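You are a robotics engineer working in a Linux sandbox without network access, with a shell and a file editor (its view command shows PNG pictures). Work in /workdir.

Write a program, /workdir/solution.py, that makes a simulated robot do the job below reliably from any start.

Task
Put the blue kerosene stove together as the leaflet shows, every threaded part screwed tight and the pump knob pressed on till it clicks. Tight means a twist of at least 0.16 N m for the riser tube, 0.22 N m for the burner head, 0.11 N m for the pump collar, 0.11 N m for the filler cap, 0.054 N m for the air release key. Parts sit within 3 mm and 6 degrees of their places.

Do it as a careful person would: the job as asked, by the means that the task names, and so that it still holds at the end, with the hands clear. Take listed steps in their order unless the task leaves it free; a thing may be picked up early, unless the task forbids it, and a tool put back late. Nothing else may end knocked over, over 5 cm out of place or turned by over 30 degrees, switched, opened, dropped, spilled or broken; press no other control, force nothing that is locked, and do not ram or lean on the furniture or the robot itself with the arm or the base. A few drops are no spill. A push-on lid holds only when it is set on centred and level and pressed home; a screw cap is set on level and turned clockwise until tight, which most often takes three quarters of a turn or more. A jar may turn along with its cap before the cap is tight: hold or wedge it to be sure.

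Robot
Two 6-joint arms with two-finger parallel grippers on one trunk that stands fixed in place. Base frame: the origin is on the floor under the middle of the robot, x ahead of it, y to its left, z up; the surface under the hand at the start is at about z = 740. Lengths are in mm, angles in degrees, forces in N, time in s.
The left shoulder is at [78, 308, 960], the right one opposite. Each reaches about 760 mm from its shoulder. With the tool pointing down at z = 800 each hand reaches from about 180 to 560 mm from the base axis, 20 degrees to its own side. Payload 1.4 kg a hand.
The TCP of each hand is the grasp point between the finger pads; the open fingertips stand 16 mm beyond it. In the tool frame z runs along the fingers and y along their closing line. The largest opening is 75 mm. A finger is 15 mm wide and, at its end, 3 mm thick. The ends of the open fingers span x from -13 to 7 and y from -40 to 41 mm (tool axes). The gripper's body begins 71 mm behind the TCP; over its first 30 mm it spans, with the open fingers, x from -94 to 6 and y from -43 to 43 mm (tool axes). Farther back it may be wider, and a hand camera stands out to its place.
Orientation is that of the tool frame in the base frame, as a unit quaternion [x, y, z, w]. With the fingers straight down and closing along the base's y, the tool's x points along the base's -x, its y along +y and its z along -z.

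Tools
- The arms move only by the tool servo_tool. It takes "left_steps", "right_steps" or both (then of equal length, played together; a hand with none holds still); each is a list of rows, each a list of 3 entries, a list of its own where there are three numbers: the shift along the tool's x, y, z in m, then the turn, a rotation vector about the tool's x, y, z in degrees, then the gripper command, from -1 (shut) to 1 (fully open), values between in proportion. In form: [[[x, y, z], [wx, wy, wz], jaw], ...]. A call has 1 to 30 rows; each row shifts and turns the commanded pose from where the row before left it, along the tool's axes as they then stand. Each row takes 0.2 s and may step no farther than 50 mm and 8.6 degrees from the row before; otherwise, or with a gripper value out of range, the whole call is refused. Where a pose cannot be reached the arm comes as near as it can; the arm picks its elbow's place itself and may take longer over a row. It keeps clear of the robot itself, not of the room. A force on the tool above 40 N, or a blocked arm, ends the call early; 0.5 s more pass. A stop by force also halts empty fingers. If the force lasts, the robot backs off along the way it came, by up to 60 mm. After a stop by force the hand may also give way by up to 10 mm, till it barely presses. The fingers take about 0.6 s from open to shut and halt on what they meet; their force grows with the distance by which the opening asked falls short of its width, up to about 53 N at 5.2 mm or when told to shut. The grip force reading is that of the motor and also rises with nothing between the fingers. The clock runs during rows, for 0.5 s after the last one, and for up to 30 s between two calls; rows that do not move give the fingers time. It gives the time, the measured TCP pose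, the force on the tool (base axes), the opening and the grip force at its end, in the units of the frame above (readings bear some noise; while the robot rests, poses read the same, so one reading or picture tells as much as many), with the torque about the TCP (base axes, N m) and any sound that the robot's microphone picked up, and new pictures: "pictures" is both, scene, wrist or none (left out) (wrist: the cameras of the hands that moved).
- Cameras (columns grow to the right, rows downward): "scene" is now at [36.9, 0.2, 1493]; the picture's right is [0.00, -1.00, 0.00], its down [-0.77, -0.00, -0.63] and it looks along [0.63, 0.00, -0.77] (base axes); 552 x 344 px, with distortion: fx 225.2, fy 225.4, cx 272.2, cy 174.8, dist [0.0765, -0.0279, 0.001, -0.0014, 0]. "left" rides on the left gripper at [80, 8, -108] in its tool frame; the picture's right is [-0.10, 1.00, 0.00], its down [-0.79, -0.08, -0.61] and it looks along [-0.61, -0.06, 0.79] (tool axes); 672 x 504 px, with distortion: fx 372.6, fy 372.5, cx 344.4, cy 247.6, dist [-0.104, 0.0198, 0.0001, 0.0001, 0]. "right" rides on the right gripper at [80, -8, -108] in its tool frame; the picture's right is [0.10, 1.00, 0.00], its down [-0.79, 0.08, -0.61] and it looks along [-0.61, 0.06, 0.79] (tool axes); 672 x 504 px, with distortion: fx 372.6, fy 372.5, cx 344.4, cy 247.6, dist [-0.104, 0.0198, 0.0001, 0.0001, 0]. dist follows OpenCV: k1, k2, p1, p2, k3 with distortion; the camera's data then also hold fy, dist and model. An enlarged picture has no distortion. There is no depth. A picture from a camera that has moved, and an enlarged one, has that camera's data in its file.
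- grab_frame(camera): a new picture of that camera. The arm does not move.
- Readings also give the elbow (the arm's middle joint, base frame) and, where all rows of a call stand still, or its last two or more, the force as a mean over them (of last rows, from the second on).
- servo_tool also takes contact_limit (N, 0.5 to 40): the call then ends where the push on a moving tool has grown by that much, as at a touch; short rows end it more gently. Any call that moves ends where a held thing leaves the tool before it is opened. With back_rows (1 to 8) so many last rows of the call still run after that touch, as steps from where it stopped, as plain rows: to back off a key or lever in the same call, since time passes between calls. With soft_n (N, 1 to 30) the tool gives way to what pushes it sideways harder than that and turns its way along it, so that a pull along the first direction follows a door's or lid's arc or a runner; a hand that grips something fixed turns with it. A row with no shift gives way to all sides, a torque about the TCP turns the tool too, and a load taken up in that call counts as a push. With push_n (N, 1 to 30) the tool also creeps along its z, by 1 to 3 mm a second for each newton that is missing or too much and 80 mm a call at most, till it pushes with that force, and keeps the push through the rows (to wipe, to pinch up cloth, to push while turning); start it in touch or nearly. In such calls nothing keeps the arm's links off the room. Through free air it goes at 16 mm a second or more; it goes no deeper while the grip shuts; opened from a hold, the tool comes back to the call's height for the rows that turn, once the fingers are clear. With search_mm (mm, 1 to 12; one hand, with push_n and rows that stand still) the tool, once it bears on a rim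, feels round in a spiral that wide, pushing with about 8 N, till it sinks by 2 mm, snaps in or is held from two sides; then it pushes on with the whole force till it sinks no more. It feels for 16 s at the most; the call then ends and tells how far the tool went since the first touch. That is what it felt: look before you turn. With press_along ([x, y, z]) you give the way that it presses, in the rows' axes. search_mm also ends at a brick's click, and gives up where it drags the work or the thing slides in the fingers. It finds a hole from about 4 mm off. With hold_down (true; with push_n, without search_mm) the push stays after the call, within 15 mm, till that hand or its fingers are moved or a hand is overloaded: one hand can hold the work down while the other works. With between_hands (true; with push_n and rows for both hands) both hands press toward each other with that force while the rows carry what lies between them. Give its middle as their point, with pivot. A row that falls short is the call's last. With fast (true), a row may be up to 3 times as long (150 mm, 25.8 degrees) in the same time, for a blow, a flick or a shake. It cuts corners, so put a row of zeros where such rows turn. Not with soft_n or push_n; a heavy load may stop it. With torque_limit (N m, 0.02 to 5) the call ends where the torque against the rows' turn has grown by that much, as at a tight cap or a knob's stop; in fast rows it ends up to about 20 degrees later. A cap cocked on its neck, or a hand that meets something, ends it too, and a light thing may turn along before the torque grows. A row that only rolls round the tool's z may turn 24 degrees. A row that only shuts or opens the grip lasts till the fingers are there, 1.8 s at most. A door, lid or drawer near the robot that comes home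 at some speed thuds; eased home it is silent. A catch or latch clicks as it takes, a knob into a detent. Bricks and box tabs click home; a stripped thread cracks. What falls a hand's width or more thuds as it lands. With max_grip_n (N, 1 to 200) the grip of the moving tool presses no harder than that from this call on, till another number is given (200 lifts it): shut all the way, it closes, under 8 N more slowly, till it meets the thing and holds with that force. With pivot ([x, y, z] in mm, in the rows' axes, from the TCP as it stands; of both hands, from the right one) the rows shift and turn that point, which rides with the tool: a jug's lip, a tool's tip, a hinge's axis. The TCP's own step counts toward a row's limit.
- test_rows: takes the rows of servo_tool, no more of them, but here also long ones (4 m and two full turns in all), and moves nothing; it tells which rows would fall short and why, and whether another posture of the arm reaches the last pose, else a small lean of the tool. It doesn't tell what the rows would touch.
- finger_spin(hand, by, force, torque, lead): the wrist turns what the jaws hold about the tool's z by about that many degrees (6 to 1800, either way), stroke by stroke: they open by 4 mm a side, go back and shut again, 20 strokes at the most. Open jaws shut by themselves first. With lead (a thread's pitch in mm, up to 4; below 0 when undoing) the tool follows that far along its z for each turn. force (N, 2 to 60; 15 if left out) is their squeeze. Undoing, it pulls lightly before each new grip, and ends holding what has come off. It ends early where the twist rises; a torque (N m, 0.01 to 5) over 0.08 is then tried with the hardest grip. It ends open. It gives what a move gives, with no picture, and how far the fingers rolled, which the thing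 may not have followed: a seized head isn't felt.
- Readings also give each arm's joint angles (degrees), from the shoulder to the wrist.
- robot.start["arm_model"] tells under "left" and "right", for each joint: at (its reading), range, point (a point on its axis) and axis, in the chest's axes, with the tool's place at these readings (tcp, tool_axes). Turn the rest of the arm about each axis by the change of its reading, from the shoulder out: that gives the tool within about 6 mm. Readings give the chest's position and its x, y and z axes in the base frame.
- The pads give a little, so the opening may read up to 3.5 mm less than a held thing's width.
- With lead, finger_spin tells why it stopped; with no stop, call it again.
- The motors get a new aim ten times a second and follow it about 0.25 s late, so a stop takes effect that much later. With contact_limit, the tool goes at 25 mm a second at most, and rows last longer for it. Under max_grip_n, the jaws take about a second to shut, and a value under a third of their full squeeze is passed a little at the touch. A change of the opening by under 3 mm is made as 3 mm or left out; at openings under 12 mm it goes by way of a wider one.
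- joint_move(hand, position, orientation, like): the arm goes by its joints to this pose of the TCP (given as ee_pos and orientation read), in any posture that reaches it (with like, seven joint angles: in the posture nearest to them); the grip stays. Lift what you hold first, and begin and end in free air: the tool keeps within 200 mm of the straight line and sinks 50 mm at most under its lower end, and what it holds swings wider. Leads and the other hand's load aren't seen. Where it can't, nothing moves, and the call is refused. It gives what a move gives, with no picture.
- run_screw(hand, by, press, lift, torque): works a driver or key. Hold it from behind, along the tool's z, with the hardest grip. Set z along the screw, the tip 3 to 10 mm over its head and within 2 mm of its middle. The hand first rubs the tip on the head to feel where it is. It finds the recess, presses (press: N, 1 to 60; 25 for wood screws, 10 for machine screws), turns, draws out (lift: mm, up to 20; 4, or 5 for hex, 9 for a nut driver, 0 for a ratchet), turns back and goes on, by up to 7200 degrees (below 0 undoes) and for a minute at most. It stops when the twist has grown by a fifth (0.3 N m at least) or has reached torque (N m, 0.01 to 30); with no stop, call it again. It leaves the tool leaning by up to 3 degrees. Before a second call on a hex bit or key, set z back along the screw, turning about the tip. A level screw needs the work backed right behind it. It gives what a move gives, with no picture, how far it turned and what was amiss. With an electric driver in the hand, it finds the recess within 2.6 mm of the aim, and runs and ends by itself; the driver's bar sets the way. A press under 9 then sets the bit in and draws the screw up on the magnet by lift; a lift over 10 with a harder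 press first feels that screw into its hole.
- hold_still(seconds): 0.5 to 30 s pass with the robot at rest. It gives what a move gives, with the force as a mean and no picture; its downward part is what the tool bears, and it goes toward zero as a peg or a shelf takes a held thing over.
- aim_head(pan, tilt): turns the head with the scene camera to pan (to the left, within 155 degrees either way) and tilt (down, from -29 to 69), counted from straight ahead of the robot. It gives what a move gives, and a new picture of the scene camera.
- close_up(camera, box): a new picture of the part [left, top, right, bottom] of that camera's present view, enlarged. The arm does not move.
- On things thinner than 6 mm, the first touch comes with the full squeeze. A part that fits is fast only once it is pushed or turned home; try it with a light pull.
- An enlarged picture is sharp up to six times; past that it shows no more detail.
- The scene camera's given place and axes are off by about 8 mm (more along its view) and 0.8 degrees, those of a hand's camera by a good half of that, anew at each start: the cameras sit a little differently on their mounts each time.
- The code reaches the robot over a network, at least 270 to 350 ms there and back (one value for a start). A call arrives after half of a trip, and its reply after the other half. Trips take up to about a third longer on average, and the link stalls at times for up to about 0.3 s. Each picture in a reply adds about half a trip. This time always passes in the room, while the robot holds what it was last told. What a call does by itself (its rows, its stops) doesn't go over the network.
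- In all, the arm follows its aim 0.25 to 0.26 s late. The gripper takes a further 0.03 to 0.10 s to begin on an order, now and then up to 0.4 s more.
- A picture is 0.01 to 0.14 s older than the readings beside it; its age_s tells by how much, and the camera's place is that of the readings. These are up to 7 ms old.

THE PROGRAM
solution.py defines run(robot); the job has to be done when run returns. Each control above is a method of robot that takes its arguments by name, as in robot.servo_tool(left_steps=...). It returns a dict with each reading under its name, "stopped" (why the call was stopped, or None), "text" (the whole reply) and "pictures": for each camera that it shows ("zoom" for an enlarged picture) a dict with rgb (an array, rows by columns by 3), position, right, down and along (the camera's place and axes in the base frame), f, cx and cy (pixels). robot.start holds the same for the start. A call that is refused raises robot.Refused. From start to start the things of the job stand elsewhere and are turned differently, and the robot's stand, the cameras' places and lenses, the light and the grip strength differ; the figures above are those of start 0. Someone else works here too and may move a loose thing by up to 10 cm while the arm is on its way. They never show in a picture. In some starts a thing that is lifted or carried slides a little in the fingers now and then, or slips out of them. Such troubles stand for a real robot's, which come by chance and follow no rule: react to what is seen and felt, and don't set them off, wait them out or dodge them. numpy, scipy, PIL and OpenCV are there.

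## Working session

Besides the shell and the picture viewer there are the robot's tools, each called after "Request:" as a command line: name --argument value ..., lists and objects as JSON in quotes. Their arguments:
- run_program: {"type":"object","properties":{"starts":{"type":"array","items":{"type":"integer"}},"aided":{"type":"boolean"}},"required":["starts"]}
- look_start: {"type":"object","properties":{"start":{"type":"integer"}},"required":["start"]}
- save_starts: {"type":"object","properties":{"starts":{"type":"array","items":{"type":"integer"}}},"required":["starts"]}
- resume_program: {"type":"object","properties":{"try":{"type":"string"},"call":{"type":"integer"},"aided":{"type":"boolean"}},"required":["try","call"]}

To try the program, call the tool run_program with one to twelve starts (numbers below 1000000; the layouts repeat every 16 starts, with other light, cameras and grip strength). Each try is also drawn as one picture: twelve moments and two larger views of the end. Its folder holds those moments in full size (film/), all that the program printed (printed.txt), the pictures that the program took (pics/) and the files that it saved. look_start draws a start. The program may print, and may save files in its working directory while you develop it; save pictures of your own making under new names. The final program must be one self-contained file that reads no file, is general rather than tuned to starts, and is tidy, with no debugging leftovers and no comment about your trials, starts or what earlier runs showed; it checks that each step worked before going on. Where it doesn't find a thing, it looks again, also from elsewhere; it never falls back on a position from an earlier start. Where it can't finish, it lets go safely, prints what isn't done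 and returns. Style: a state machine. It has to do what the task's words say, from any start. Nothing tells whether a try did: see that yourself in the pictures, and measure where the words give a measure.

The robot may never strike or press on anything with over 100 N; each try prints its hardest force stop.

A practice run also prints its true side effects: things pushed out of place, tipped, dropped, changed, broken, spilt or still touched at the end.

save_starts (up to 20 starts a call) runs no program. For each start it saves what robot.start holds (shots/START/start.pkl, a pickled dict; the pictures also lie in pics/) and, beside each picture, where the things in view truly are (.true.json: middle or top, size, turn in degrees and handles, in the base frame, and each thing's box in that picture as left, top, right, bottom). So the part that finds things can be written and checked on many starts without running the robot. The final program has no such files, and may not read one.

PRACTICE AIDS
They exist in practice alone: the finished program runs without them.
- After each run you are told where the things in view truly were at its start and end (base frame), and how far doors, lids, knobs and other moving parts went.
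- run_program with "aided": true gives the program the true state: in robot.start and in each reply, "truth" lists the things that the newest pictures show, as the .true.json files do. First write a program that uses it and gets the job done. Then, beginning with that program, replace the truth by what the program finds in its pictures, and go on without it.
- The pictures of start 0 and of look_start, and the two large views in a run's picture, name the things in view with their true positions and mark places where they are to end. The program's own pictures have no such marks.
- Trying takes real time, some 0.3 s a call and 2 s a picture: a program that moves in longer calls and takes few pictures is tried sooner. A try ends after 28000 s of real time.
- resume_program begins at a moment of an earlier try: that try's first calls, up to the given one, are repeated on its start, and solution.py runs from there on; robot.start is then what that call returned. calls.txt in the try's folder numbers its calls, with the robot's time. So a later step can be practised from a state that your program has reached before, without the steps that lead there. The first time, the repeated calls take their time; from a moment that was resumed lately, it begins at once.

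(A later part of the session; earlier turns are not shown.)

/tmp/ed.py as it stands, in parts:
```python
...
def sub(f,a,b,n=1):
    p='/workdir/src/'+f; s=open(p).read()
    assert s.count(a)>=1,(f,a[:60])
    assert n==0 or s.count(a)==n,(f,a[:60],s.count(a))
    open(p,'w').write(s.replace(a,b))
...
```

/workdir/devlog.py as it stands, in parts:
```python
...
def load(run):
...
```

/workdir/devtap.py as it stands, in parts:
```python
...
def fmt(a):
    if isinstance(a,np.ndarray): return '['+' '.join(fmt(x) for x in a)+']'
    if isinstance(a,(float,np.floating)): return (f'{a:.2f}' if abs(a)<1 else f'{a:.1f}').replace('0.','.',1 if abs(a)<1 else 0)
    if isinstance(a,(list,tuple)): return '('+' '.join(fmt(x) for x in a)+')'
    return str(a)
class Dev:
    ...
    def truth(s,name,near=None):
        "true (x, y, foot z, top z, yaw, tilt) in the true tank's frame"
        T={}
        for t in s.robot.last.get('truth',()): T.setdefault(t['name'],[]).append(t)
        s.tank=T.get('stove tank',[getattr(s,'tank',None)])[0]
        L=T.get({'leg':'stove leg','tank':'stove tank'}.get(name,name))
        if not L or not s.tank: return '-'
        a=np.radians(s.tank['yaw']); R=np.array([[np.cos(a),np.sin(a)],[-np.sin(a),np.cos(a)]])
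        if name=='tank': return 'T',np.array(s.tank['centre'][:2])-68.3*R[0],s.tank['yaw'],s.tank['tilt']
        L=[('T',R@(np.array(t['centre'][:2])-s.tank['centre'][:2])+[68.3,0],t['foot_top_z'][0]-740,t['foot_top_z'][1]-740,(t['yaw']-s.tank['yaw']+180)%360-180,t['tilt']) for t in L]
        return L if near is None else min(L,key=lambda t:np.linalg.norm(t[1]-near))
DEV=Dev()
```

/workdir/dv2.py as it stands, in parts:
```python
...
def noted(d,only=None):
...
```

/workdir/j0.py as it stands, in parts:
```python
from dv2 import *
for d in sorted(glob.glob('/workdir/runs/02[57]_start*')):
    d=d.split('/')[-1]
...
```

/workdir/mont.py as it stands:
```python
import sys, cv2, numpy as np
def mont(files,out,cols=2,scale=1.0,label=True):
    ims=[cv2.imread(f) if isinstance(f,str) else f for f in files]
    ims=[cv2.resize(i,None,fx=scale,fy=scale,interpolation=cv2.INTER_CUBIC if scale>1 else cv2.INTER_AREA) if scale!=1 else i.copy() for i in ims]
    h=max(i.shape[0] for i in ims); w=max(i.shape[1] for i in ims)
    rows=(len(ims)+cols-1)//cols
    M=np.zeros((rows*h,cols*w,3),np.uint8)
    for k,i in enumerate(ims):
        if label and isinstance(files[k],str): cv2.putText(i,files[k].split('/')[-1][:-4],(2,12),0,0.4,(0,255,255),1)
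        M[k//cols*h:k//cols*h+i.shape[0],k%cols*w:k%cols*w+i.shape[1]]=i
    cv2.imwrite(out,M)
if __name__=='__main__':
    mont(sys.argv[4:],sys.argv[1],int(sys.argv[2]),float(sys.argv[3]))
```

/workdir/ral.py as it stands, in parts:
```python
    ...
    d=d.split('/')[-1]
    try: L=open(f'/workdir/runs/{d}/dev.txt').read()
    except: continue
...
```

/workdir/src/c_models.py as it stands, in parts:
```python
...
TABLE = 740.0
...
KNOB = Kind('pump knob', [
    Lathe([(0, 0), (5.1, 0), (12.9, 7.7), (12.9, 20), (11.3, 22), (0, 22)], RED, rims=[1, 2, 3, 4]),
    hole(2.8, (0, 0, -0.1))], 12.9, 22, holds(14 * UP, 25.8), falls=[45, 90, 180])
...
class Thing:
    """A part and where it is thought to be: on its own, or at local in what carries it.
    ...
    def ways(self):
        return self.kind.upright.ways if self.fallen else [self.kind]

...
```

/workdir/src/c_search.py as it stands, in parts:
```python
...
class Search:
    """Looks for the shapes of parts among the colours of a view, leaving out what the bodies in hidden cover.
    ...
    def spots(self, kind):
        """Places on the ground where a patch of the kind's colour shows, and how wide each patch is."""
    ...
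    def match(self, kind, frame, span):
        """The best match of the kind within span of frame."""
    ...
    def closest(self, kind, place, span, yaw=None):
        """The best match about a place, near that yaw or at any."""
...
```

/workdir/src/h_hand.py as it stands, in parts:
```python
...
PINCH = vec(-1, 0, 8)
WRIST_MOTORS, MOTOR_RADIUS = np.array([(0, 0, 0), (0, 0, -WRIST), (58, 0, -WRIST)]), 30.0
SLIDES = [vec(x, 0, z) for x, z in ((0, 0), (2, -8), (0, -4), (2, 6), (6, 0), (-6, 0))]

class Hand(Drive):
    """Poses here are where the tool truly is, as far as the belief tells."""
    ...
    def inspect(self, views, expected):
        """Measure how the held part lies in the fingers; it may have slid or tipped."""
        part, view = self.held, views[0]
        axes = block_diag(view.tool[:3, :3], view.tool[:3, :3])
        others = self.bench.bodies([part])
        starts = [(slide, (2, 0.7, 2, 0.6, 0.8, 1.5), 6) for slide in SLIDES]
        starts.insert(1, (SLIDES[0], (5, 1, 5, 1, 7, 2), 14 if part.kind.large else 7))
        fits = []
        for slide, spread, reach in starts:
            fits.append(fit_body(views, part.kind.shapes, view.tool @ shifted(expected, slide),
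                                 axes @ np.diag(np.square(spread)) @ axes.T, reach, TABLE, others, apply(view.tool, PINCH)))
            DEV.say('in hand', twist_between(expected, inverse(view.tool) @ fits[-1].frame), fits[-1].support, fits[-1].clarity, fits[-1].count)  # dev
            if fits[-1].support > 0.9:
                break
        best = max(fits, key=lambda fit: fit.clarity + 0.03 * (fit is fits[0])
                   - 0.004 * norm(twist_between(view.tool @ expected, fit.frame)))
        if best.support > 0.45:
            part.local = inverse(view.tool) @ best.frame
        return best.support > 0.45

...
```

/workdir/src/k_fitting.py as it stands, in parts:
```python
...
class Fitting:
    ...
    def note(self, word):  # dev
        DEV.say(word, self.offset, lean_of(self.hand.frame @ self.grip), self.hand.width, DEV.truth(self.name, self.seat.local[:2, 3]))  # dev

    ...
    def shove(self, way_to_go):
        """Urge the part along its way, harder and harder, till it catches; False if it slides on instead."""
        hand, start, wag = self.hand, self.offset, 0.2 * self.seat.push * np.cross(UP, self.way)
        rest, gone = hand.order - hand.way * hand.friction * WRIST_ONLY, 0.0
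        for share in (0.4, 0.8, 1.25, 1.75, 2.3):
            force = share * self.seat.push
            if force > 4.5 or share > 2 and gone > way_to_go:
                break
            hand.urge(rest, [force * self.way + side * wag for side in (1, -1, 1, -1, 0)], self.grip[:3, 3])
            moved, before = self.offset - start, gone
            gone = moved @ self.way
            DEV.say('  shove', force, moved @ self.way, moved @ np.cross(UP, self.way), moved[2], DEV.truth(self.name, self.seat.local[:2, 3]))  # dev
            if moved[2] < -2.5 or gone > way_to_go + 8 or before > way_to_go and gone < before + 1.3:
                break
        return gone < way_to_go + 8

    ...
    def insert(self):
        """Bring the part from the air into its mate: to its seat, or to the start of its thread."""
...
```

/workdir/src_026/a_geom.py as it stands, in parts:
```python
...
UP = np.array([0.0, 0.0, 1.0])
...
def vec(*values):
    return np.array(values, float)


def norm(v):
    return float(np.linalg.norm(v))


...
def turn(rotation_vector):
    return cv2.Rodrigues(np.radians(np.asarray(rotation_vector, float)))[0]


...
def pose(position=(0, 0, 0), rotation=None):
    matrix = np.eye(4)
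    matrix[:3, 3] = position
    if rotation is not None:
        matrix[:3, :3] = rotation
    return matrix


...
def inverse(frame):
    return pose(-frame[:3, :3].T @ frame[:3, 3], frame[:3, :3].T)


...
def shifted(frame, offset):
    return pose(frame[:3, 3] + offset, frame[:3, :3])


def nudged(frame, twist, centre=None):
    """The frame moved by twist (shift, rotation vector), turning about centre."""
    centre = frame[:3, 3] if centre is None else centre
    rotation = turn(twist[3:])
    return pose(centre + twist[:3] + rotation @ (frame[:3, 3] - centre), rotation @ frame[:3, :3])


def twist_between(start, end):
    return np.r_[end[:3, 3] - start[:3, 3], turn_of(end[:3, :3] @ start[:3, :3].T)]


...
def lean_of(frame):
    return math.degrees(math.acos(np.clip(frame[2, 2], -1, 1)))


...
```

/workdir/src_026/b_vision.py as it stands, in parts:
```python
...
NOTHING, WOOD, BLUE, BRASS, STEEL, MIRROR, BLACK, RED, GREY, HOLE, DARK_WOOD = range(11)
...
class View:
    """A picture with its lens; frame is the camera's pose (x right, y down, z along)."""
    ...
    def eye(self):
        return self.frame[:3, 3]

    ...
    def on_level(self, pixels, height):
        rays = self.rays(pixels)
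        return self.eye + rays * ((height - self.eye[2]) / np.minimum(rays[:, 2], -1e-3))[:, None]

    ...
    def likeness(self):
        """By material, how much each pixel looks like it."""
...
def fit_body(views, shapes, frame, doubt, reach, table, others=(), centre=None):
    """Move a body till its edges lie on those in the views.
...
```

```bash
cd /workdir && python3 - <<'E'
from ed import *
sub('h_hand.py','''SLIDES = [vec(x, 0, z) for x, z in ((0, 0), (2, -8), (0, -4), (2, 6), (6, 0), (-6, 0))]''',
'''SLIPS = [vec(x, 0, z, 0, tilt, 0) for x, z, tilt in ((0, 0, 0), (2, -8, 0), (0, -4, 0), (2, 6, 0), (6, 0, 0), (-6, 0, 0),
                                                     (0, 0, 11), (0, 0, -11))]''')
sub('h_hand.py','''[(slide, (2, 0.7, 2, 0.6, 0.8, 1.5), 6) for slide in SLIDES]
        starts.insert(1, (SLIDES[0],''','''[(slip, (2, 0.7, 2, 0.6, 3 if slip[4] else 0.8, 1.5), 6) for slip in SLIPS]
        starts.insert(1, (SLIPS[0],''')
sub('h_hand.py','for slide, spread, reach in starts','for slip, spread, reach in starts')
sub('h_hand.py','view.tool @ shifted(expected, slide),','view.tool @ nudged(expected, slip, PINCH),')
E
cat > ih6.py <<'E'
import sys,re; from dv2 import *
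import devtap,h_hand
class H: pass
log=[]
devtap.DEV.say=lambda *a:log.append(a)
for d in sorted(glob.glob('/workdir/runs/'+sys.argv[1])):
    d=d.split('/')[-1]; name=None; cases=[]; first=None
    for l in open(f'/workdir/runs/{d}/dev.txt'):
        m=re.match(r'(\d+)s c\d+ p(\d+) (.*)',l)
        if not m: continue
        if m[3].startswith('====='): name=re.sub(r' \d+MB','',m[3][6:]).strip()
        if m[3].startswith('shut') or m[3].startswith('stood'): first=None
        if m[3].startswith('in hand'): cnt=cnt+1 if cases and cases[-1][0]==int(m[2]) else 1
        if m[3].startswith('in hand') and not (cases and cases[-1][0]==int(m[2])):
            first=first or int(m[2]); cases.append([int(m[2]),name,first,m[1],1])
        elif m[3].startswith('in hand'): cases[-1][4]+=1
    cases=[c for c in cases if c[4]>=7]
    V=noted(d,{k for c in cases for k in (c[0]-1,c[0],c[2])})
    for n,name,f,t,_ in cases:
        w,v,v0=V[n-1],V[n],V[f]; T=w.note['tool']; w.tool=T
        def held(v): return min([t for t in v.things if t.kind.name==name],key=lambda t:norm(t.place-v.note['tool'][:3,3]))
        ex=inverse(v0.note['tool'])@held(v0).frame; part=held(w)
        h=H(); h.held=Thing(part.kind,np.eye(4)); h.bench=H(); h.bench.bodies=lambda x:[(t.kind.shapes,t.frame) for t in w.things if t is not part]
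        res=[]
        for S in (h_hand.SLIPS[:6],h_hand.SLIPS):
            keep=h_hand.SLIPS; h_hand.SLIPS=S; log.clear(); Hand.inspect(h,[w,v],ex); h_hand.SLIPS=keep
            res.append(twist_between(ex,h.held.local))
        tr={'leg':'stove leg'}.get(name,name); tt=[x for x in v.state['truth'] if x['name']==tr]
        tt=min(tt,key=lambda x:norm(np.array(x['centre'])-T[:3,3])) if tt else None
        if norm(res[0]-res[1])>0.3: print(d[-3:],t,name,devtap.fmt(res[0]),'->',devtap.fmt(res[1]),'lean now',round(lean_of(T@h.held.local)),'true',tt and tt['tilt'],[(round(a[2],2),round(a[3],2)) for a in log])
    print(d,len(cases),'hard cases')
E
(OMP_NUM_THREADS=1 python3 ih6.py '027_start52*' > /tmp/a.txt 2>&1 &) ; OMP_NUM_THREADS=1 python3 ih6.py '027_start53*' 2>&1 | cut -c1-300; sleep 5; cut -c1-300 /tmp/a.txt
```

```text
027_start531 4 hard cases
027_start532 4 hard cases
027_start533 9 hard cases
027_start534 6 hard cases
027_start535 3 hard cases
027_start520 3 hard cases
027_start527 5 hard cases
529 537 burner head [.83 .40 5.9 -.24 .70 -.02] -> [10.8 -.25 -2.2 .60 16.8 -.86] lean now 6 true 3 [(np.float64(0.83), np.float64(0.32)), (np.float64(0.67), np.float64(0.32)), (np.float64(0.74), np.float64(0.35)), (np.float64(0.71), np.float64(0.3)), (np.float64(0.83), np.float64(0.32)), (np.float6
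027_start529 4 hard cases
```

```bash
cd /workdir && show(){ awk -v a=$2 -v b=$3 '{t=$1+0} t>=a&&t<=b' runs/$1/dev.txt | cut -d' ' -f1,3- | cut -c1-170; }; show 027_start533 466 552 | grep -v -E "wrist|land "; cut -c250-600 /tmp/a.txt | sed 's/np.float64//g'; grep -n "^HEAD" -A8 src/c_models.py
```

```text
467s p40 STATE insert
467s p40 tip 10 0 [-.66 -.75 .00] [49.2 36.2 81.1 52.3 -.78 4.0] (-120 90)
472s p42 in hand [1.7 -.42 -2.8 .66 .88 -.01] .96 .56 224
472s p42 sight tank 5 [-.42 -.60 .17 -.52 .46 .25] .87 664
472s p42 measured [-7.0 -2.9 26.8] 8.3 48.3 (T [2.5 -9.4] 101.0 155.0 42.0 9)
472s p42 try 0
485s p42  landed [-2.7 -3.2 7.9] 8.5 48.1 (T [4.8 -3.8] 82.0 137.0 42.0 10)
487s p42   shove 1.0 .38 -.24 -.05 (T [4.8 -3.8] 82.0 137.0 42.0 10)
489s p42   shove 2.0 1.2 .03 .14 (T [4.8 -3.8] 82.0 137.0 42.0 10)
491s p42   shove 3.1 1.8 -.07 .24 (T [4.8 -3.8] 82.0 137.0 42.0 10)
493s p42   shove 4.4 11.7 1.4 -2.9 (T [-.36 .46] 83.0 129.0 43.0 0)
493s p42 try 1
504s p42  landed [-3.9 -1.3 8.7] 9.6 48.1 (T [6.1 -7.2] 87.0 134.0 43.0 1)
506s p42   shove 1.0 .78 .17 -.05 (T [6.1 -7.2] 87.0 134.0 43.0 1)
508s p42   shove 2.0 5.0 -.05 .04 (T [2.9 -3.4] 87.0 133.0 43.0 0)
510s p42   shove 3.1 12.1 -.36 .09 (T [-.13 1.4] 86.0 133.0 43.0 1)
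510s p42 try 2
523s p42  landed [-.89 -2.5 8.6] 9.0 48.1 (T [6.8 -4.3] 86.0 135.0 43.0 2)
525s p42   shove 1.0 1.3 -.37 .12 (T [6.8 -4.3] 86.0 135.0 43.0 2)
527s p42   shove 2.0 1.6 -.42 .26 (T [6.8 -4.3] 86.0 135.0 43.0 2)
529s p42   shove 3.1 13.3 -.58 .25 (T [-.21 5.6] 87.0 134.0 43.0 1)
532s p44 in hand [.70 -.31 5.2 .45 -.29 -.02] .84 .31 205
532s p44 in hand [10.2 -.87 -2.1 1.3 15.0 -1.4] .65 .38 213
532s p44 in hand [3.3 -.68 -.74 .88 2.5 -.19] .69 .33 226
532s p44 in hand [.91 -.35 5.1 .52 .12 -.05] .83 .31 195
532s p44 in hand [.03 -.23 5.6 .32 -1.2 .00] .86 .31 209
532s p44 in hand [.12 -.24 5.5 .31 -1.2 -.00] .83 .31 208
532s p44 in hand [-.53 .04 7.5 .42 2.6 -.16] .73 .29 190
532s p44 sight tank 5 [-.22 1.7 .95 -.20 .31 .36] .89 635
532s p44 measured [3.6 1.7 16.9] 10.7 48.1 (T [4.1 -2.6] 102.0 150.0 43.0 2)
532s p44 try 3
548s p44  landed [-3.8 -3.8 .75] 8.2 48.1 (T [6.6 -9.4] 86.0 136.0 44.0 4)
550s p44  upright [-5.3 -3.8 .47] .47 48.1 (T [5.3 -6.0] 84.0 140.0 43.0 12)
550s p44  VERDICT burner head False truly False
550s p44 try 4


), ((0.83), (0.32)), ((0.76), (0.31)), ((0.58), (0.27)), ((0.71), (0.42)), ((0.65), (0.29))]

123:HEAD = Kind('burner head', [
124-    Lathe(bored(4, 9) + [(12, 0), (12, 20), (24.1, 24.6), (25.1, 33.6), (25.1, 40.4), (21.4, 40.4), (21.4, 33.8),
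125-                         (6, 33.8), (6, 44.9), (4.5, 45.9), (0, 45.9)], BRASS, rims=[2, 3, 5, 6, 7, 8, 10, 12])],
126-    25.1, 46, holds(35 * UP, 50.2), posts=[(0, 0, 0, 25), (0, 0, 40.3, 25), (0, 0, 46, 6)], falls=[64, 165])
127-INNER_CAP = Kind('inner burner cap', [
128-    Lathe([(10.8, 15.6), (9.3, 18), (0, 18)], STEEL, rims=[0]), Lathe([(10.8, 0), (10.8, 15.6)], MIRROR, rims=[0]),
129-    Lathe(bored(8, 15) + [(10.8, 0)], STEEL, rims=[2])], 10.7, 18, holds(15 * UP, 21.4), falls=[90, 180])
130-OUTER_CAP = Kind('outer burner cap', [
131-    Lathe([(0, 24), (18.5, 24), (18.5, 1.3), (20.5, 1.3), (20.7, 25.4), (20.1, 26.8), (0, 26.8)], BLACK, rims=[1, 2, 3, 5])],
```

```bash
cd /workdir && python3 - <<'E'
from ed import *
sub('h_hand.py','''SLIPS = [vec(x, 0, z, 0, tilt, 0) for x, z, tilt in ((0, 0, 0), (2, -8, 0), (0, -4, 0), (2, 6, 0), (6, 0, 0), (-6, 0, 0),
                                                     (0, 0, 11), (0, 0, -11))]''','''SLIDES = [vec(x, 0, z) for x, z in ((0, 0), (2, -8), (0, -4), (2, 6), (6, 0), (-6, 0))]''')
sub('h_hand.py','''[(slip, (2, 0.7, 2, 0.6, 3 if slip[4] else 0.8, 1.5), 6) for slip in SLIPS]
        starts.insert(1, (SLIPS[0],''','''[(slide, (2, 0.7, 2, 0.6, 0.8, 1.5), 6) for slide in SLIDES]
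        starts.insert(1, (SLIDES[0],''')
sub('h_hand.py','for slip, spread, reach in starts','for slide, spread, reach in starts')
sub('h_hand.py','view.tool @ nudged(expected, slip, PINCH),','view.tool @ shifted(expected, slide),')
sub('k_fitting.py',"            if force > 4.5 or share > 2 and gone > way_to_go:","            if force > 4.5 or share > 2 and gone > way_to_go or force > 4 and gone > way_to_go + 2:")
E
show(){ awk -v a=$2 -v b=$3 '{t=$1+0} t>=a&&t<=b' runs/$1/dev.txt | cut -d' ' -f1,3- | cut -c1-170; }; grep -H -E "SETBACK|stopped" runs/027_*/dev.txt | cut -c15-200 | grep -v "pot ring"; echo; show 027_start533 1560 1700 | grep -v -E "wrist|land |shove|in hand"
```

```text
520/dev.txt:1172s c552 p102 REPLY servo_tool {'stopped': 'stopped in row 16 (right hand): the held thing left the tool; the commanded pose is now the measured one', 'stopped in row 16 (r
520/dev.txt:1174s c553 p102 SETBACK Trouble('the fingers have lost the air release key')
520/dev.txt:1482s c691 p119 REPLY servo_tool {'stopped': 'stopped in row 1 (right hand): the held thing left the tool; the commanded pose is now the measured one', 'stopped in row 1 (rig
520/dev.txt:1486s c693 p119 SETBACK Trouble('the fingers have lost the pump collar')
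529/dev.txt:606s c291 p45 SETBACK Trouble('the burner head does not go in')
531/dev.txt:930s c416 p89 REPLY servo_tool {'stopped': 'stopped in row 6 (right hand): the held thing left the tool; the commanded pose is now the measured one', 'stopped in row 6 (right
531/dev.txt:932s c417 p89 SETBACK Trouble('the filler cap has slipped in the fingers')
531/dev.txt:1449s c647 p107 SETBACK Trouble('the pump plunger does not go in')
532/dev.txt:946s c446 p96 REPLY servo_tool {'stopped': 'stopped in row 3 (left hand): the held thing left the tool; the commanded pose is now the measured one', 'stopped in row 3 (left h
532/dev.txt:977s c465 p103 REPLY servo_tool {'stopped': 'stopped in row 4 (left hand): the held thing left the tool; the commanded pose is now the measured one', 'stopped in row 4 (left 
533/dev.txt:599s c266 p44 SETBACK Trouble('the burner head does not go in')
533/dev.txt:1349s c638 p106 SETBACK Trouble('the filler cap does not go in')
533/dev.txt:1651s c766 p125 SETBACK Trouble('the fingers sit askew on the air release key')
533/dev.txt:2036s c951 p138 SETBACK Trouble('the pump collar does not go in')
534/dev.txt:82s c39 p18 SETBACK Trouble('the pump collar is not where it was')
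534/dev.txt:937s c428 p77 REPLY servo_tool {'stopped': 'stopped in row 6 (left hand): the held thing left the tool; the commanded pose is now the measured one', 'stopped in row 6 (left h
534/dev.txt:938s c429 p77 SETBACK Trouble('the leg has slipped in the fingers')
534/dev.txt:1015s c472 p87 REPLY servo_tool {'stopped': 'stopped in row 4 (left hand): the held thing left the tool; the commanded pose is now the measured one', 'stopped in row 4 (left 
534/dev.txt:1045s c490 p91 REPLY servo_tool {'stopped': 'stopped in row 8 (left hand): the held thing left the tool; the commanded pose is now the measured one', 'heard': 'thud', 'stoppe
534/dev.txt:1640s c767 p123 SETBACK Trouble('the pump collar does not go in')

1560s p123 adopt ((collar 0 .95 1) (se key 0 .94 2) (p knob 0 .65 0))
1560s p123 align air release key 1.2
1560s p123 sight air release key 6.0 [.22 .11 -.66 .03 .07 6.0] 1.0 40
1560s p123 before right air release key 0 79.4 [1.1 1.2 .00 .00 .00 4.2]
1567s p123 place_at ([8.4 -2.4 8.2] [3.1 -2.7 5.6] [-1.9 .23 .92])
1568s p123 shut 4.1 [-3.6 1.5 -2.4] (T [547.9 72.9] 1.0 24.0 -28.0 1)
1571s p123 STATE insert
1571s p123 tip 7 0 [-.88 -.48 .00] [29.6 15.7 103.7 53.4 -1.1 -.52] (-90 90)
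1576s p125 sight tank 5 [-.02 .44 -.94 -.02 .10 -.30] .91 876
1576s p125 measured [-2.2 3.7 23.1] 5.6 4.1 (T [162.2 -34.3] 147.0 171.0 105.0 5)
1576s p125 try 0
1592s p125  landed [-1.4 .48 5.1] 4.9 4.1 (T [166.3 -34.1] 129.0 153.0 106.0 4)
1598s p125  settled [2.2 2.7 2.2] 4.5 4.3 (T [165.0 -30.8] 127.0 149.0 106.0 0)
1600s p125  upright [1.3 .68 1.5] 1.2 4.1 (T [165.0 -30.8] 127.0 149.0 106.0 0)
1600s p125  VERDICT air release key True truly True
1600s p125 STATE screw
1602s p125  stroke 62 h 1.5 tw 0.17 lag [0. 0. 0.] [.13 -2.1 2.4] .89 4.6 (T [165.0 -30.8] 127.0 149.0 45.0 0)
1604s p125  stroke 90 h 1.3 tw 0.12 lag [0. 0. 0.] [.06 -2.5 2.1] 1.1 4.6 (T [165.0 -30.8] 127.0 149.0 16.0 0)
1613s p125  stroke 152 h 1.2 tw 0.08 lag [0. 0. 0.] [-1.4 .42 1.2] 1.6 4.3 (T [165.0 -30.8] 127.0 149.0 -46.0 0)
1615s p125  stroke 214 h 1.1 tw 0.14 lag [-0.2  0.   0. ] [-.38 -1.1 .89] .76 4.6 (T [164.8 -31.8] 127.0 149.0 -107.0 0)
1618s p125  stroke 270 h 0.9 tw 0.15 lag [-0.2  0.   0. ] [-.38 -1.9 .64] 1.1 4.3 (T [165.0 -30.8] 127.0 149.0 -163.0 0)
1627s p125  stroke 332 h 0.7 tw 0.09 lag [-0.2  0.   0. ] [-1.1 1.0 .33] 1.6 4.3 (T [165.0 -30.8] 126.0 149.0 134.0 0)
1629s p125  stroke 394 h 0.6 tw 0.16 lag [-0.8  0.   0.2] [.48 -1.3 .19] .75 4.3 (T [165.0 -30.8] 126.0 148.0 73.0 0)
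1631s p125  stroke 450 h 0.4 tw 0.14 lag [-0.8  0.   0.2] [-.07 -2.3 -.15] 1.2 4.3 (T [165.0 -30.8] 126.0 148.0 17.0 0)
1640s p125  stroke 512 h 0.2 tw 0.06 lag [-0.8  0.   0.2] [-1.8 -.23 .42] 1.7 4.3 (T [165.0 -30.8] 126.0 148.0 -46.0 0)
1643s p125  stroke 574 h 0.1 tw 0.12 lag [-0.6  0.   0.1] [-1.2 -1.4 .07] 1.0 4.6 (T [165.0 -30.8] 126.0 148.0 -107.0 0)
1645s p125  stroke 630 h -0.1 tw 0.06 lag [-0.6  0.   0.1] [-.33 -1.4 -.34] 1.1 4.3 (T [165.0 -30.8] 126.0 148.0 -164.0 0)
1651s p125 SETBACK Trouble('the fingers sit askew on the air release key')
1651s p125 STATE recover
1657s p125 STATE resume
1657s p125 STATE check
1657s p127 sight tank 5 [.38 .86 .08 .10 -.41 -.01] .89 644
1657s p127 SITS air release key 2 [-.30 -.18 2.1 -.21 .17 2.1] 1.0 32 (T [165.0 -30.8] 126.0 148.0 -164.0 0)
1657s p127 STATE take_again
1663s p128 sight tank 5 [.32 .87 .90 .53 .01 -.15] 1.0 214
1669s p128 place_at ([-1.6 1.1 1.7] [.14 .43 1.4])
1670s p128 shut 3.8 [-.29 -.26 1.2] (T [165.0 -30.8] 126.0 148.0 -163.0 0)
1670s p128 tip 7 0 [-.88 -.48 .00] [21.3 7.9 115.2 50.4 .34 79.1] (-177.8 2.2)
1670s p128 STATE screw
1672s p128  stroke 640 h 0.0 tw 0.06 lag [0. 0. 0.] [1.4 .43 -.56] .69 4.3 (T [165.0 -30.8] 126.0 148.0 -165.0 0)
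1681s p128  stroke 702 h -0.0 tw 0.09 lag [0. 0. 0.] [.11 .08 .23] .62 4.3 (T [165.0 -30.8] 125.0 148.0 134.0 0)
1683s p128  stroke 764 h -0.2 tw 0.07 lag [-0.3  0.  -0.2] [.15 .19 -.00] .04 4.3 (T [165.0 -30.8] 125.0 147.0 72.0 0)
1686s p128  stroke 820 h -0.4 tw 0.12 lag [-0.3  0.  -0.2] [1.3 .57 -.11] .21 4.3 (T [165.0 -30.8] 125.0 147.0 16.0 0)
1695s p128  stroke 882 h -0.5 tw 0.03 lag [-0.3  0.  -0.2] [.31 .38 -.49] .54 4.3 (T [165.0 -30.8] 125.0 147.0 -46.0 0)
1697s p128  stroke 944 h -0.7 tw 0.11 lag [-0.7  0.  -0.2] [.82 .17 -.72] .21 4.3 (T [165.0 -30.8] 125.0 147.0 -108.0 0)
1699s p128  stroke 1000 h -0.9 tw 0.07 lag [-0.7  0.  -0.2] [1.6 .07 -1.00] .34 4.3 (T [165.0 -30.8] 125.0 147.0 -164.0 0)
```

```bash
cd /workdir && ls runs/026_start527/pics/*.png | sed 's/.*\///' | awk -F_ '$1+0>=120 && $1+0<=230' | tr '\n' ' '; awk '$1>=120 && $1<=225' runs/026_start527/calls.txt | awk '{printf "%s:%s:%s ", $1,$2,substr($4,1,4)}' | cut -c1-2500
```

```text
124_left.png 142_right.png 149_right.png 151_right.png 152_zoom.png 154_right.png 161_right.png 163_right.png 164_zoom.png 166_right.png 171_right.png 173_right.png 174_zoom.png 176_right.png 181_right.png 183_right.png 184_zoom.png 186_right.png 190_right.png 193_right.png 194_zoom.png 196_right.png 200_right.png 202_right.png 203_zoom.png 206_right.png 210_right.png 212_right.png 213_zoom.png 215_right.png 228_right.png 229_zoom.png 120:263.7:serv 121:264.0:grab 122:264.6:clos 123:267.2:serv 124:267.6:grab 125:271.1:serv 126:273.3:serv 127:277.8:serv 128:279.6:serv 129:282.9:serv 130:283.3:grab 131:286.8:serv 132:287.1:grab 133:287.8:clos 134:291.3:serv 135:291.6:grab 136:293.0:serv 137:294.0:serv 138:296.5:serv 139:296.8:grab 140:300.5:serv 141:300.9:grab 142:301.5:clos 143:304.7:serv 144:305.1:grab 145:306.4:serv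 146:307.4:serv 147:310.1:serv 148:310.4:grab 149:313.9:serv 150:314.3:grab 151:314.9:clos 152:319.2:serv 153:319.5:grab 154:320.8:serv 155:321.9:serv 156:324.6:serv 157:324.9:grab 158:328.4:serv 159:328.8:grab 160:329.4:clos 161:332.9:serv 162:333.2:grab 163:334.5:serv 164:335.6:serv 165:338.1:serv 166:338.4:grab 167:342.0:serv 168:342.4:grab 169:342.9:clos 170:346.3:serv 171:346.6:grab 172:347.9:serv 173:349.0:serv 174:351.6:serv 175:352.0:grab 176:355.6:serv 177:356.0:grab 178:356.6:clos 179:360.7:serv 180:361.1:grab 181:363.1:serv 182:365.2:serv 183:366.8:serv 184:368.3:serv 185:370.8:serv 186:375.8:serv 187:378.0:serv 188:379.7:serv 189:381.6:serv 190:385.9:serv 191:386.2:grab 192:387.2:clos 193:392.2:serv 194:392.6:grab 195:394.4:serv 196:396.5:serv 197:397.8:serv 198:399.4:serv 199:401.7:serv 200:404.2:serv 201:406.4:serv 202:408.1:serv 203:410.1:serv 204:414.3:serv 205:414.6:grab 206:415.2:clos 207:420.1:serv 208:420.5:grab 209:422.4:serv 210:424.4:serv 211:425.9:serv 212:428.1:serv 213:431.4:serv 214:433.7:serv 215:435.3:serv 216:437.4:serv 217:441.6:serv 218:442.0:grab 219:444.1:serv 220:446.6:serv 221:447.8:serv 222:449.3:serv 223:451.8:serv 224:456.7:serv 225:457.0:grab 
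```

```bash
cd /workdir && python3 mont.py v/a.png 3 0.75 runs/026_start527/pics/{142_right,149_right,151_right,152_zoom,154_right,161_right,163_right,166_right,215_right}.png
```

```text
(no output)
```

View /workdir/v/a.png

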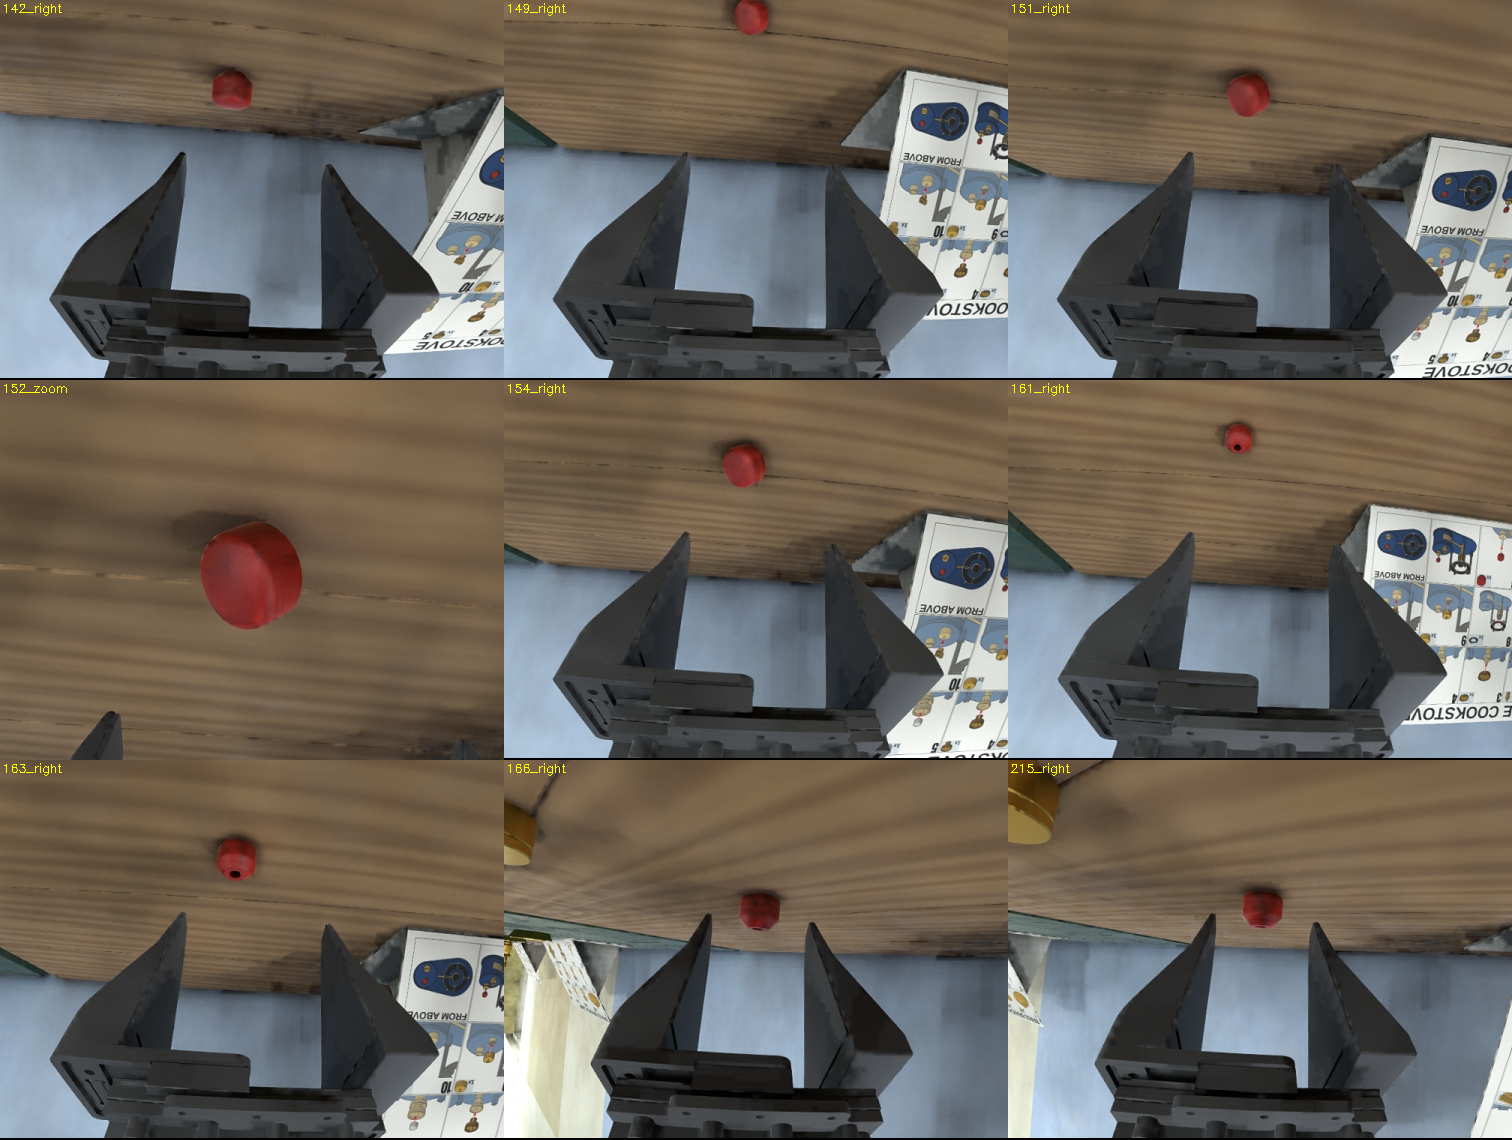

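```bash
cd /workdir && cat runs/026_start527/pics/166_right.json | head -c 900; echo; sed -n 1,75p src/b_vision.py; grep -n "^KNOB" -A4 src/c_models.py
```

```text
{"position": [538.1, -205.3, 795.9], "right": [0.6379, 0.77, -0.0077], "down": [0.0403, -0.0235, 0.9989], "along": [0.7691, -0.6376, -0.046], "f": 372.6, "cx": 344.4, "cy": 247.6, "fy": 372.5, "dist": [-0.104, 0.0198, 0.0001, 0.0001, 0], "model": "radial", "age_s": 0.04}
from a_geom import *


# ---------------------------------------------------------------------------
# Pictures, solid models, and fitting the edges of a model to a picture
# ---------------------------------------------------------------------------

NOTHING, WOOD, BLUE, BRASS, STEEL, MIRROR, BLACK, RED, GREY, HOLE, DARK_WOOD = range(11)
# By material, how its tone (log red/green, log green/blue, log brightness) differs from the table's.
TONES = np.array([(np.nan, np.nan, np.nan), (0, 0, 0), (-0.8, -0.75, -0.1), (0, 0.5, 0), (-0.22, -0.25, 0.3),
                  (np.nan, np.nan, np.nan), (-0.18, -0.22, -0.9), (0.9, -0.15, -0.1), (-0.22, -0.26, -0.6),
                  (np.nan, np.nan, -1.8), (0.07, -0.09, -0.5)])
TONE_WEIGHTS = vec(1, 1, 0.05)


def tones_of(colours):
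    red, green, blue = np.moveaxis(np.log(colours + 4), -1, 0)
    return np.stack([red - green, green - blue, (red + green + blue) / 3], -1)


def ramp(values, low, high):
    return np.clip((values - low) / (high - low), 0, 1)


def sample(image, pixels):
    grid = np.asarray(pixels, np.float32).reshape(len(pixels), -1, 2)
    found = cv2.remap(image, grid, None, cv2.INTER_LINEAR, borderMode=cv2.BORDER_REPLICATE)
    return found.reshape(np.shape(pixels)[:-1] + image.shape[2:])


class View:
    """A picture with its lens; frame is the camera's pose (x right, y down, z along)."""

    def __init__(self, picture):
        self.rgb = picture['rgb']
        self.height, self.width = self.rgb.shape[:2]
        self.focal = vec(picture['f'], picture.get('fy', picture['f']))
        self.centre = vec(picture['cx'] - 0.5, picture['cy'] - 0.5)
        self.lens = np.array(picture.get('dist', np.zeros(5)), float)
        axes = np.c_[picture['right'], picture['down'], picture['along']]
        self.told = pose(picture['position'], Rotation.from_matrix(axes).as_matrix())
        self.frame = self.told
        self.gripper = []
        self.smooth = cv2.GaussianBlur(self.rgb.astype(np.float32), (0, 0), 0.8)

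    @property
    def eye(self):
        return self.frame[:3, 3]

    def project(self, points):
        local = (np.asarray(points, float) - self.eye) @ self.frame[:3, :3]
        depth = np.maximum(local[..., 2], 1.0)
        x, y = local[..., 0] / depth, local[..., 1] / depth
        k1, k2, p1, p2, _ = self.lens
        r2 = np.minimum(x * x + y * y, 2.6)
        gain = 1 + k1 * r2 + k2 * r2 * r2
        bent = np.stack([x * gain + 2 * p1 * x * y + p2 * (r2 + 2 * x * x),
                         y * gain + 2 * p2 * x * y + p1 * (r2 + 2 * y * y)], -1)
        return bent * self.focal + self.centre

    def rays(self, pixels):
        flat = ((np.asarray(pixels, float) - self.centre) / self.focal).reshape(-1, 1, 2)
        if self.lens.any():
            flat = cv2.undistortPoints(flat, np.eye(3), self.lens)
        flat = flat.reshape(-1, 2)
        return unit(np.c_[flat, np.ones(len(flat))]) @ self.frame[:3, :3].T

    def on_level(self, pixels, height):
        rays = self.rays(pixels)
        return self.eye + rays * ((height - self.eye[2]) / np.minimum(rays[:, 2], -1e-3))[:, None]

    def holds(self, pixels, border=0):
        return ((pixels >= border) & (pixels <= vec(self.width, self.height) - 1 - border)).all(-1)

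    @cached_property
156:KNOB = Kind('pump knob', [
157-    Lathe([(0, 0), (5.1, 0), (12.9, 7.7), (12.9, 20), (11.3, 22), (0, 22)], RED, rims=[1, 2, 3, 4]),
158-    hole(2.8, (0, 0, -0.1))], 12.9, 22, holds(14 * UP, 25.8), falls=[45, 90, 180])
159-RISER.ways.append(Toppled(RISER, 90, pose(26 * UP), 28))
160-KEY.ways.append(Toppled(KEY, 63, pose((-5, 0, 19.5)), 4.2))
```

```bash
cd /workdir && cat > kn.py <<'E'
from dv2 import *
import json
DEV.say=lambda *a:None
def pic(f):
    m=json.load(open(f+'.json')); m['rgb']=cv2.imread(f+'.png')[:,:,::-1].copy(); return View(m)
for n in ('163_right','164_zoom','166_right','176_right','186_right','196_right','206_right','215_right'):
    v=pic('runs/026_start527/pics/'+n); v.gripper=[]
    m=v.likeness[RED]>0.5; ys,xs=np.nonzero(m); c=vec(np.median(xs),np.median(ys))
    for tilt in (-3,-1.5,0,1.5,3):
        v.frame=v.told@pose(rotation=turn([tilt,0,0]))
        p=v.on_level(c,TABLE+11)[0]; s=Search(v,[],True); r=[]
        for k in KNOB.ways:
            mm=s.closest(k,p-11*UP,22); r.append((k.angle,round(float(mm.quality),2)))
        f=fit_body([v],KNOB.ways[-1].shapes,s.closest(KNOB.ways[-1],p-11*UP,22).frame,[8,8,4,1,1,1],6,TABLE)
        print(n,tilt,p.round(),round(norm(p-v.eye)),r,round(f.support,2),len(list(s.spots(KNOB))))
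E
OMP_NUM_THREADS=1 python3 kn.py
```

```text
163_right -3 [ 716. -324.  751.] 228 [(0, 0.43), (45, 0.53), (90, 0.45), (180, 0.34)] 0.81 3
163_right -1.5 [ 706. -324.  751.] 219 [(0, 0.47), (45, 0.64), (90, 0.59), (180, 0.4)] 0.86 3
163_right 0 [ 696. -324.  751.] 211 [(0, 0.71), (45, 0.8), (90, 0.75), (180, 0.52)] 0.91 3
163_right 1.5 [ 687. -324.  751.] 204 [(0, 0.82), (45, 0.87), (90, 0.85), (180, 0.74)] 0.97 3
163_right 3 [ 678. -324.  751.] 197 [(0, 0.88), (45, 0.88), (90, 0.88), (180, 0.84)] 1.0 2
164_zoom -3 [ 715. -324.  751.] 227 [(0, 0.48), (45, 0.58), (90, 0.5), (180, 0.4)] 0.86 1
164_zoom -1.5 [ 705. -324.  751.] 219 [(0, 0.53), (45, 0.79), (90, 0.69), (180, 0.45)] 0.89 1
164_zoom 0 [ 695. -324.  751.] 211 [(0, 0.79), (45, 0.89), (90, 0.84), (180, 0.62)] 0.9 1
164_zoom 1.5 [ 686. -324.  751.] 204 [(0, 0.91), (45, 0.93), (90, 0.92), (180, 0.81)] 0.91 1
164_zoom 3 [ 678. -324.  751.] 197 [(0, 0.91), (45, 0.93), (90, 0.93), (180, 0.91)] 0.91 1
166_right -3 [ 830. -453.  751.] 385 [(0, 0.33), (45, 0.37), (90, 0.34), (180, 0.29)] 0.31 1
166_right -1.5 [ 776. -407.  751.] 315 [(0, 0.37), (45, 0.41), (90, 0.38), (180, 0.32)] 0.29 1
166_right 0 [ 738. -375.  751.] 267 [(0, 0.39), (45, 0.42), (90, 0.39), (180, 0.35)] 0.69 1
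166_right 1.5 [ 711. -352.  751.] 231 [(0, 0.45), (45, 0.5), (90, 0.46), (180, 0.37)] 0.71 1
166_right 3 [ 690. -334.  751.] 204 [(0, 0.6), (45, 0.69), (90, 0.69), (180, 0.44)] 0.98 1
176_right -3 [ 838. -471.  751.] 407 [(0, 0.29), (45, 0.34), (90, 0.35), (180, 0.31)] 0.73 1
176_right -1.5 [ 778. -418.  751.] 328 [(0, 0.35), (45, 0.34), (90, 0.33), (180, 0.29)] 0.84 1
176_right 0 [ 738. -382.  751.] 274 [(0, 0.37), (45, 0.43), (90, 0.39), (180, 0.35)] 0.77 1
176_right 1.5 [ 709. -356.  751.] 236 [(0, 0.43), (45, 0.48), (90, 0.44), (180, 0.37)] 0.79 1
176_right 3 [ 687. -336.  751.] 207 [(0, 0.58), (45, 0.72), (90, 0.67), (180, 0.43)] 0.97 1
186_right -3 [ 830. -455.  751.] 388 [(0, 0.34), (45, 0.37), (90, 0.34), (180, 0.28)] 0.28 1
186_right -1.5 [ 775. -408.  751.] 317 [(0, 0.35), (45, 0.4), (90, 0.37), (180, 0.29)] 0.44 1
186_right 0 [ 738. -376.  751.] 268 [(0, 0.38), (45, 0.42), (90, 0.39), (180, 0.35)] 0.65 1
186_right 1.5 [ 710. -352.  751.] 232 [(0, 0.44), (45, 0.53), (90, 0.44), (180, 0.37)] 0.75 1
186_right 3 [ 689. -334.  751.] 205 [(0, 0.58), (45, 0.7), (90, 0.68), (180, 0.45)] 0.98 1
196_right -3 [ 811. -438.  751.] 360 [(0, 0.33), (45, 0.35), (90, 0.3), (180, 0.31)] 0.67 1
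196_right -1.5 [ 765. -399.  751.] 300 [(0, 0.37), (45, 0.4), (90, 0.37), (180, 0.31)] 0.6 1
196_right 0 [ 732. -371.  751.] 258 [(0, 0.39), (45, 0.44), (90, 0.4), (180, 0.34)] 0.63 1
196_right 1.5 [ 708. -350.  751.] 226 [(0, 0.46), (45, 0.53), (90, 0.46), (180, 0.4)] 1.0 1
196_right 3 [ 688. -333.  751.] 201 [(0, 0.62), (45, 0.69), (90, 0.69), (180, 0.46)] 0.98 1
206_right -3 [ 855. -487.  751.] 432 [(0, 0.26), (45, 0.3), (90, 0.31), (180, 0.29)] 0.67 1
206_right -1.5 [ 789. -427.  751.] 343 [(0, 0.28), (45, 0.34), (90, 0.33), (180, 0.27)] 0.74 1
206_right 0 [ 745. -388.  751.] 285 [(0, 0.33), (45, 0.38), (90, 0.35), (180, 0.34)] 0.76 1
206_right 1.5 [ 713. -360.  751.] 243 [(0, 0.33), (45, 0.46), (90, 0.44), (180, 0.36)] 0.67 1
206_right 3 [ 690. -339.  751.] 213 [(0, 0.46), (45, 0.64), (90, 0.63), (180, 0.42)] 0.98 1
215_right -3 [ 913. -442.  751.] 451 [(0, 0.31), (45, 0.35), (90, 0.31), (180, 0.28)] 0.21 1
215_right -1.5 [ 831. -401.  751.] 358 [(0, 0.35), (45, 0.39), (90, 0.33), (180, 0.3)] 0.26 1
215_right 0 [ 776. -373.  751.] 298 [(0, 0.4), (45, 0.43), (90, 0.41), (180, 0.35)] 0.56 1
215_right 1.5 [ 737. -353.  751.] 255 [(0, 0.42), (45, 0.46), (90, 0.42), (180, 0.39)] 0.65 1
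215_right 3 [ 708. -338.  751.] 223 [(0, 0.49), (45, 0.59), (90, 0.48), (180, 0.42)] 0.76 1
```

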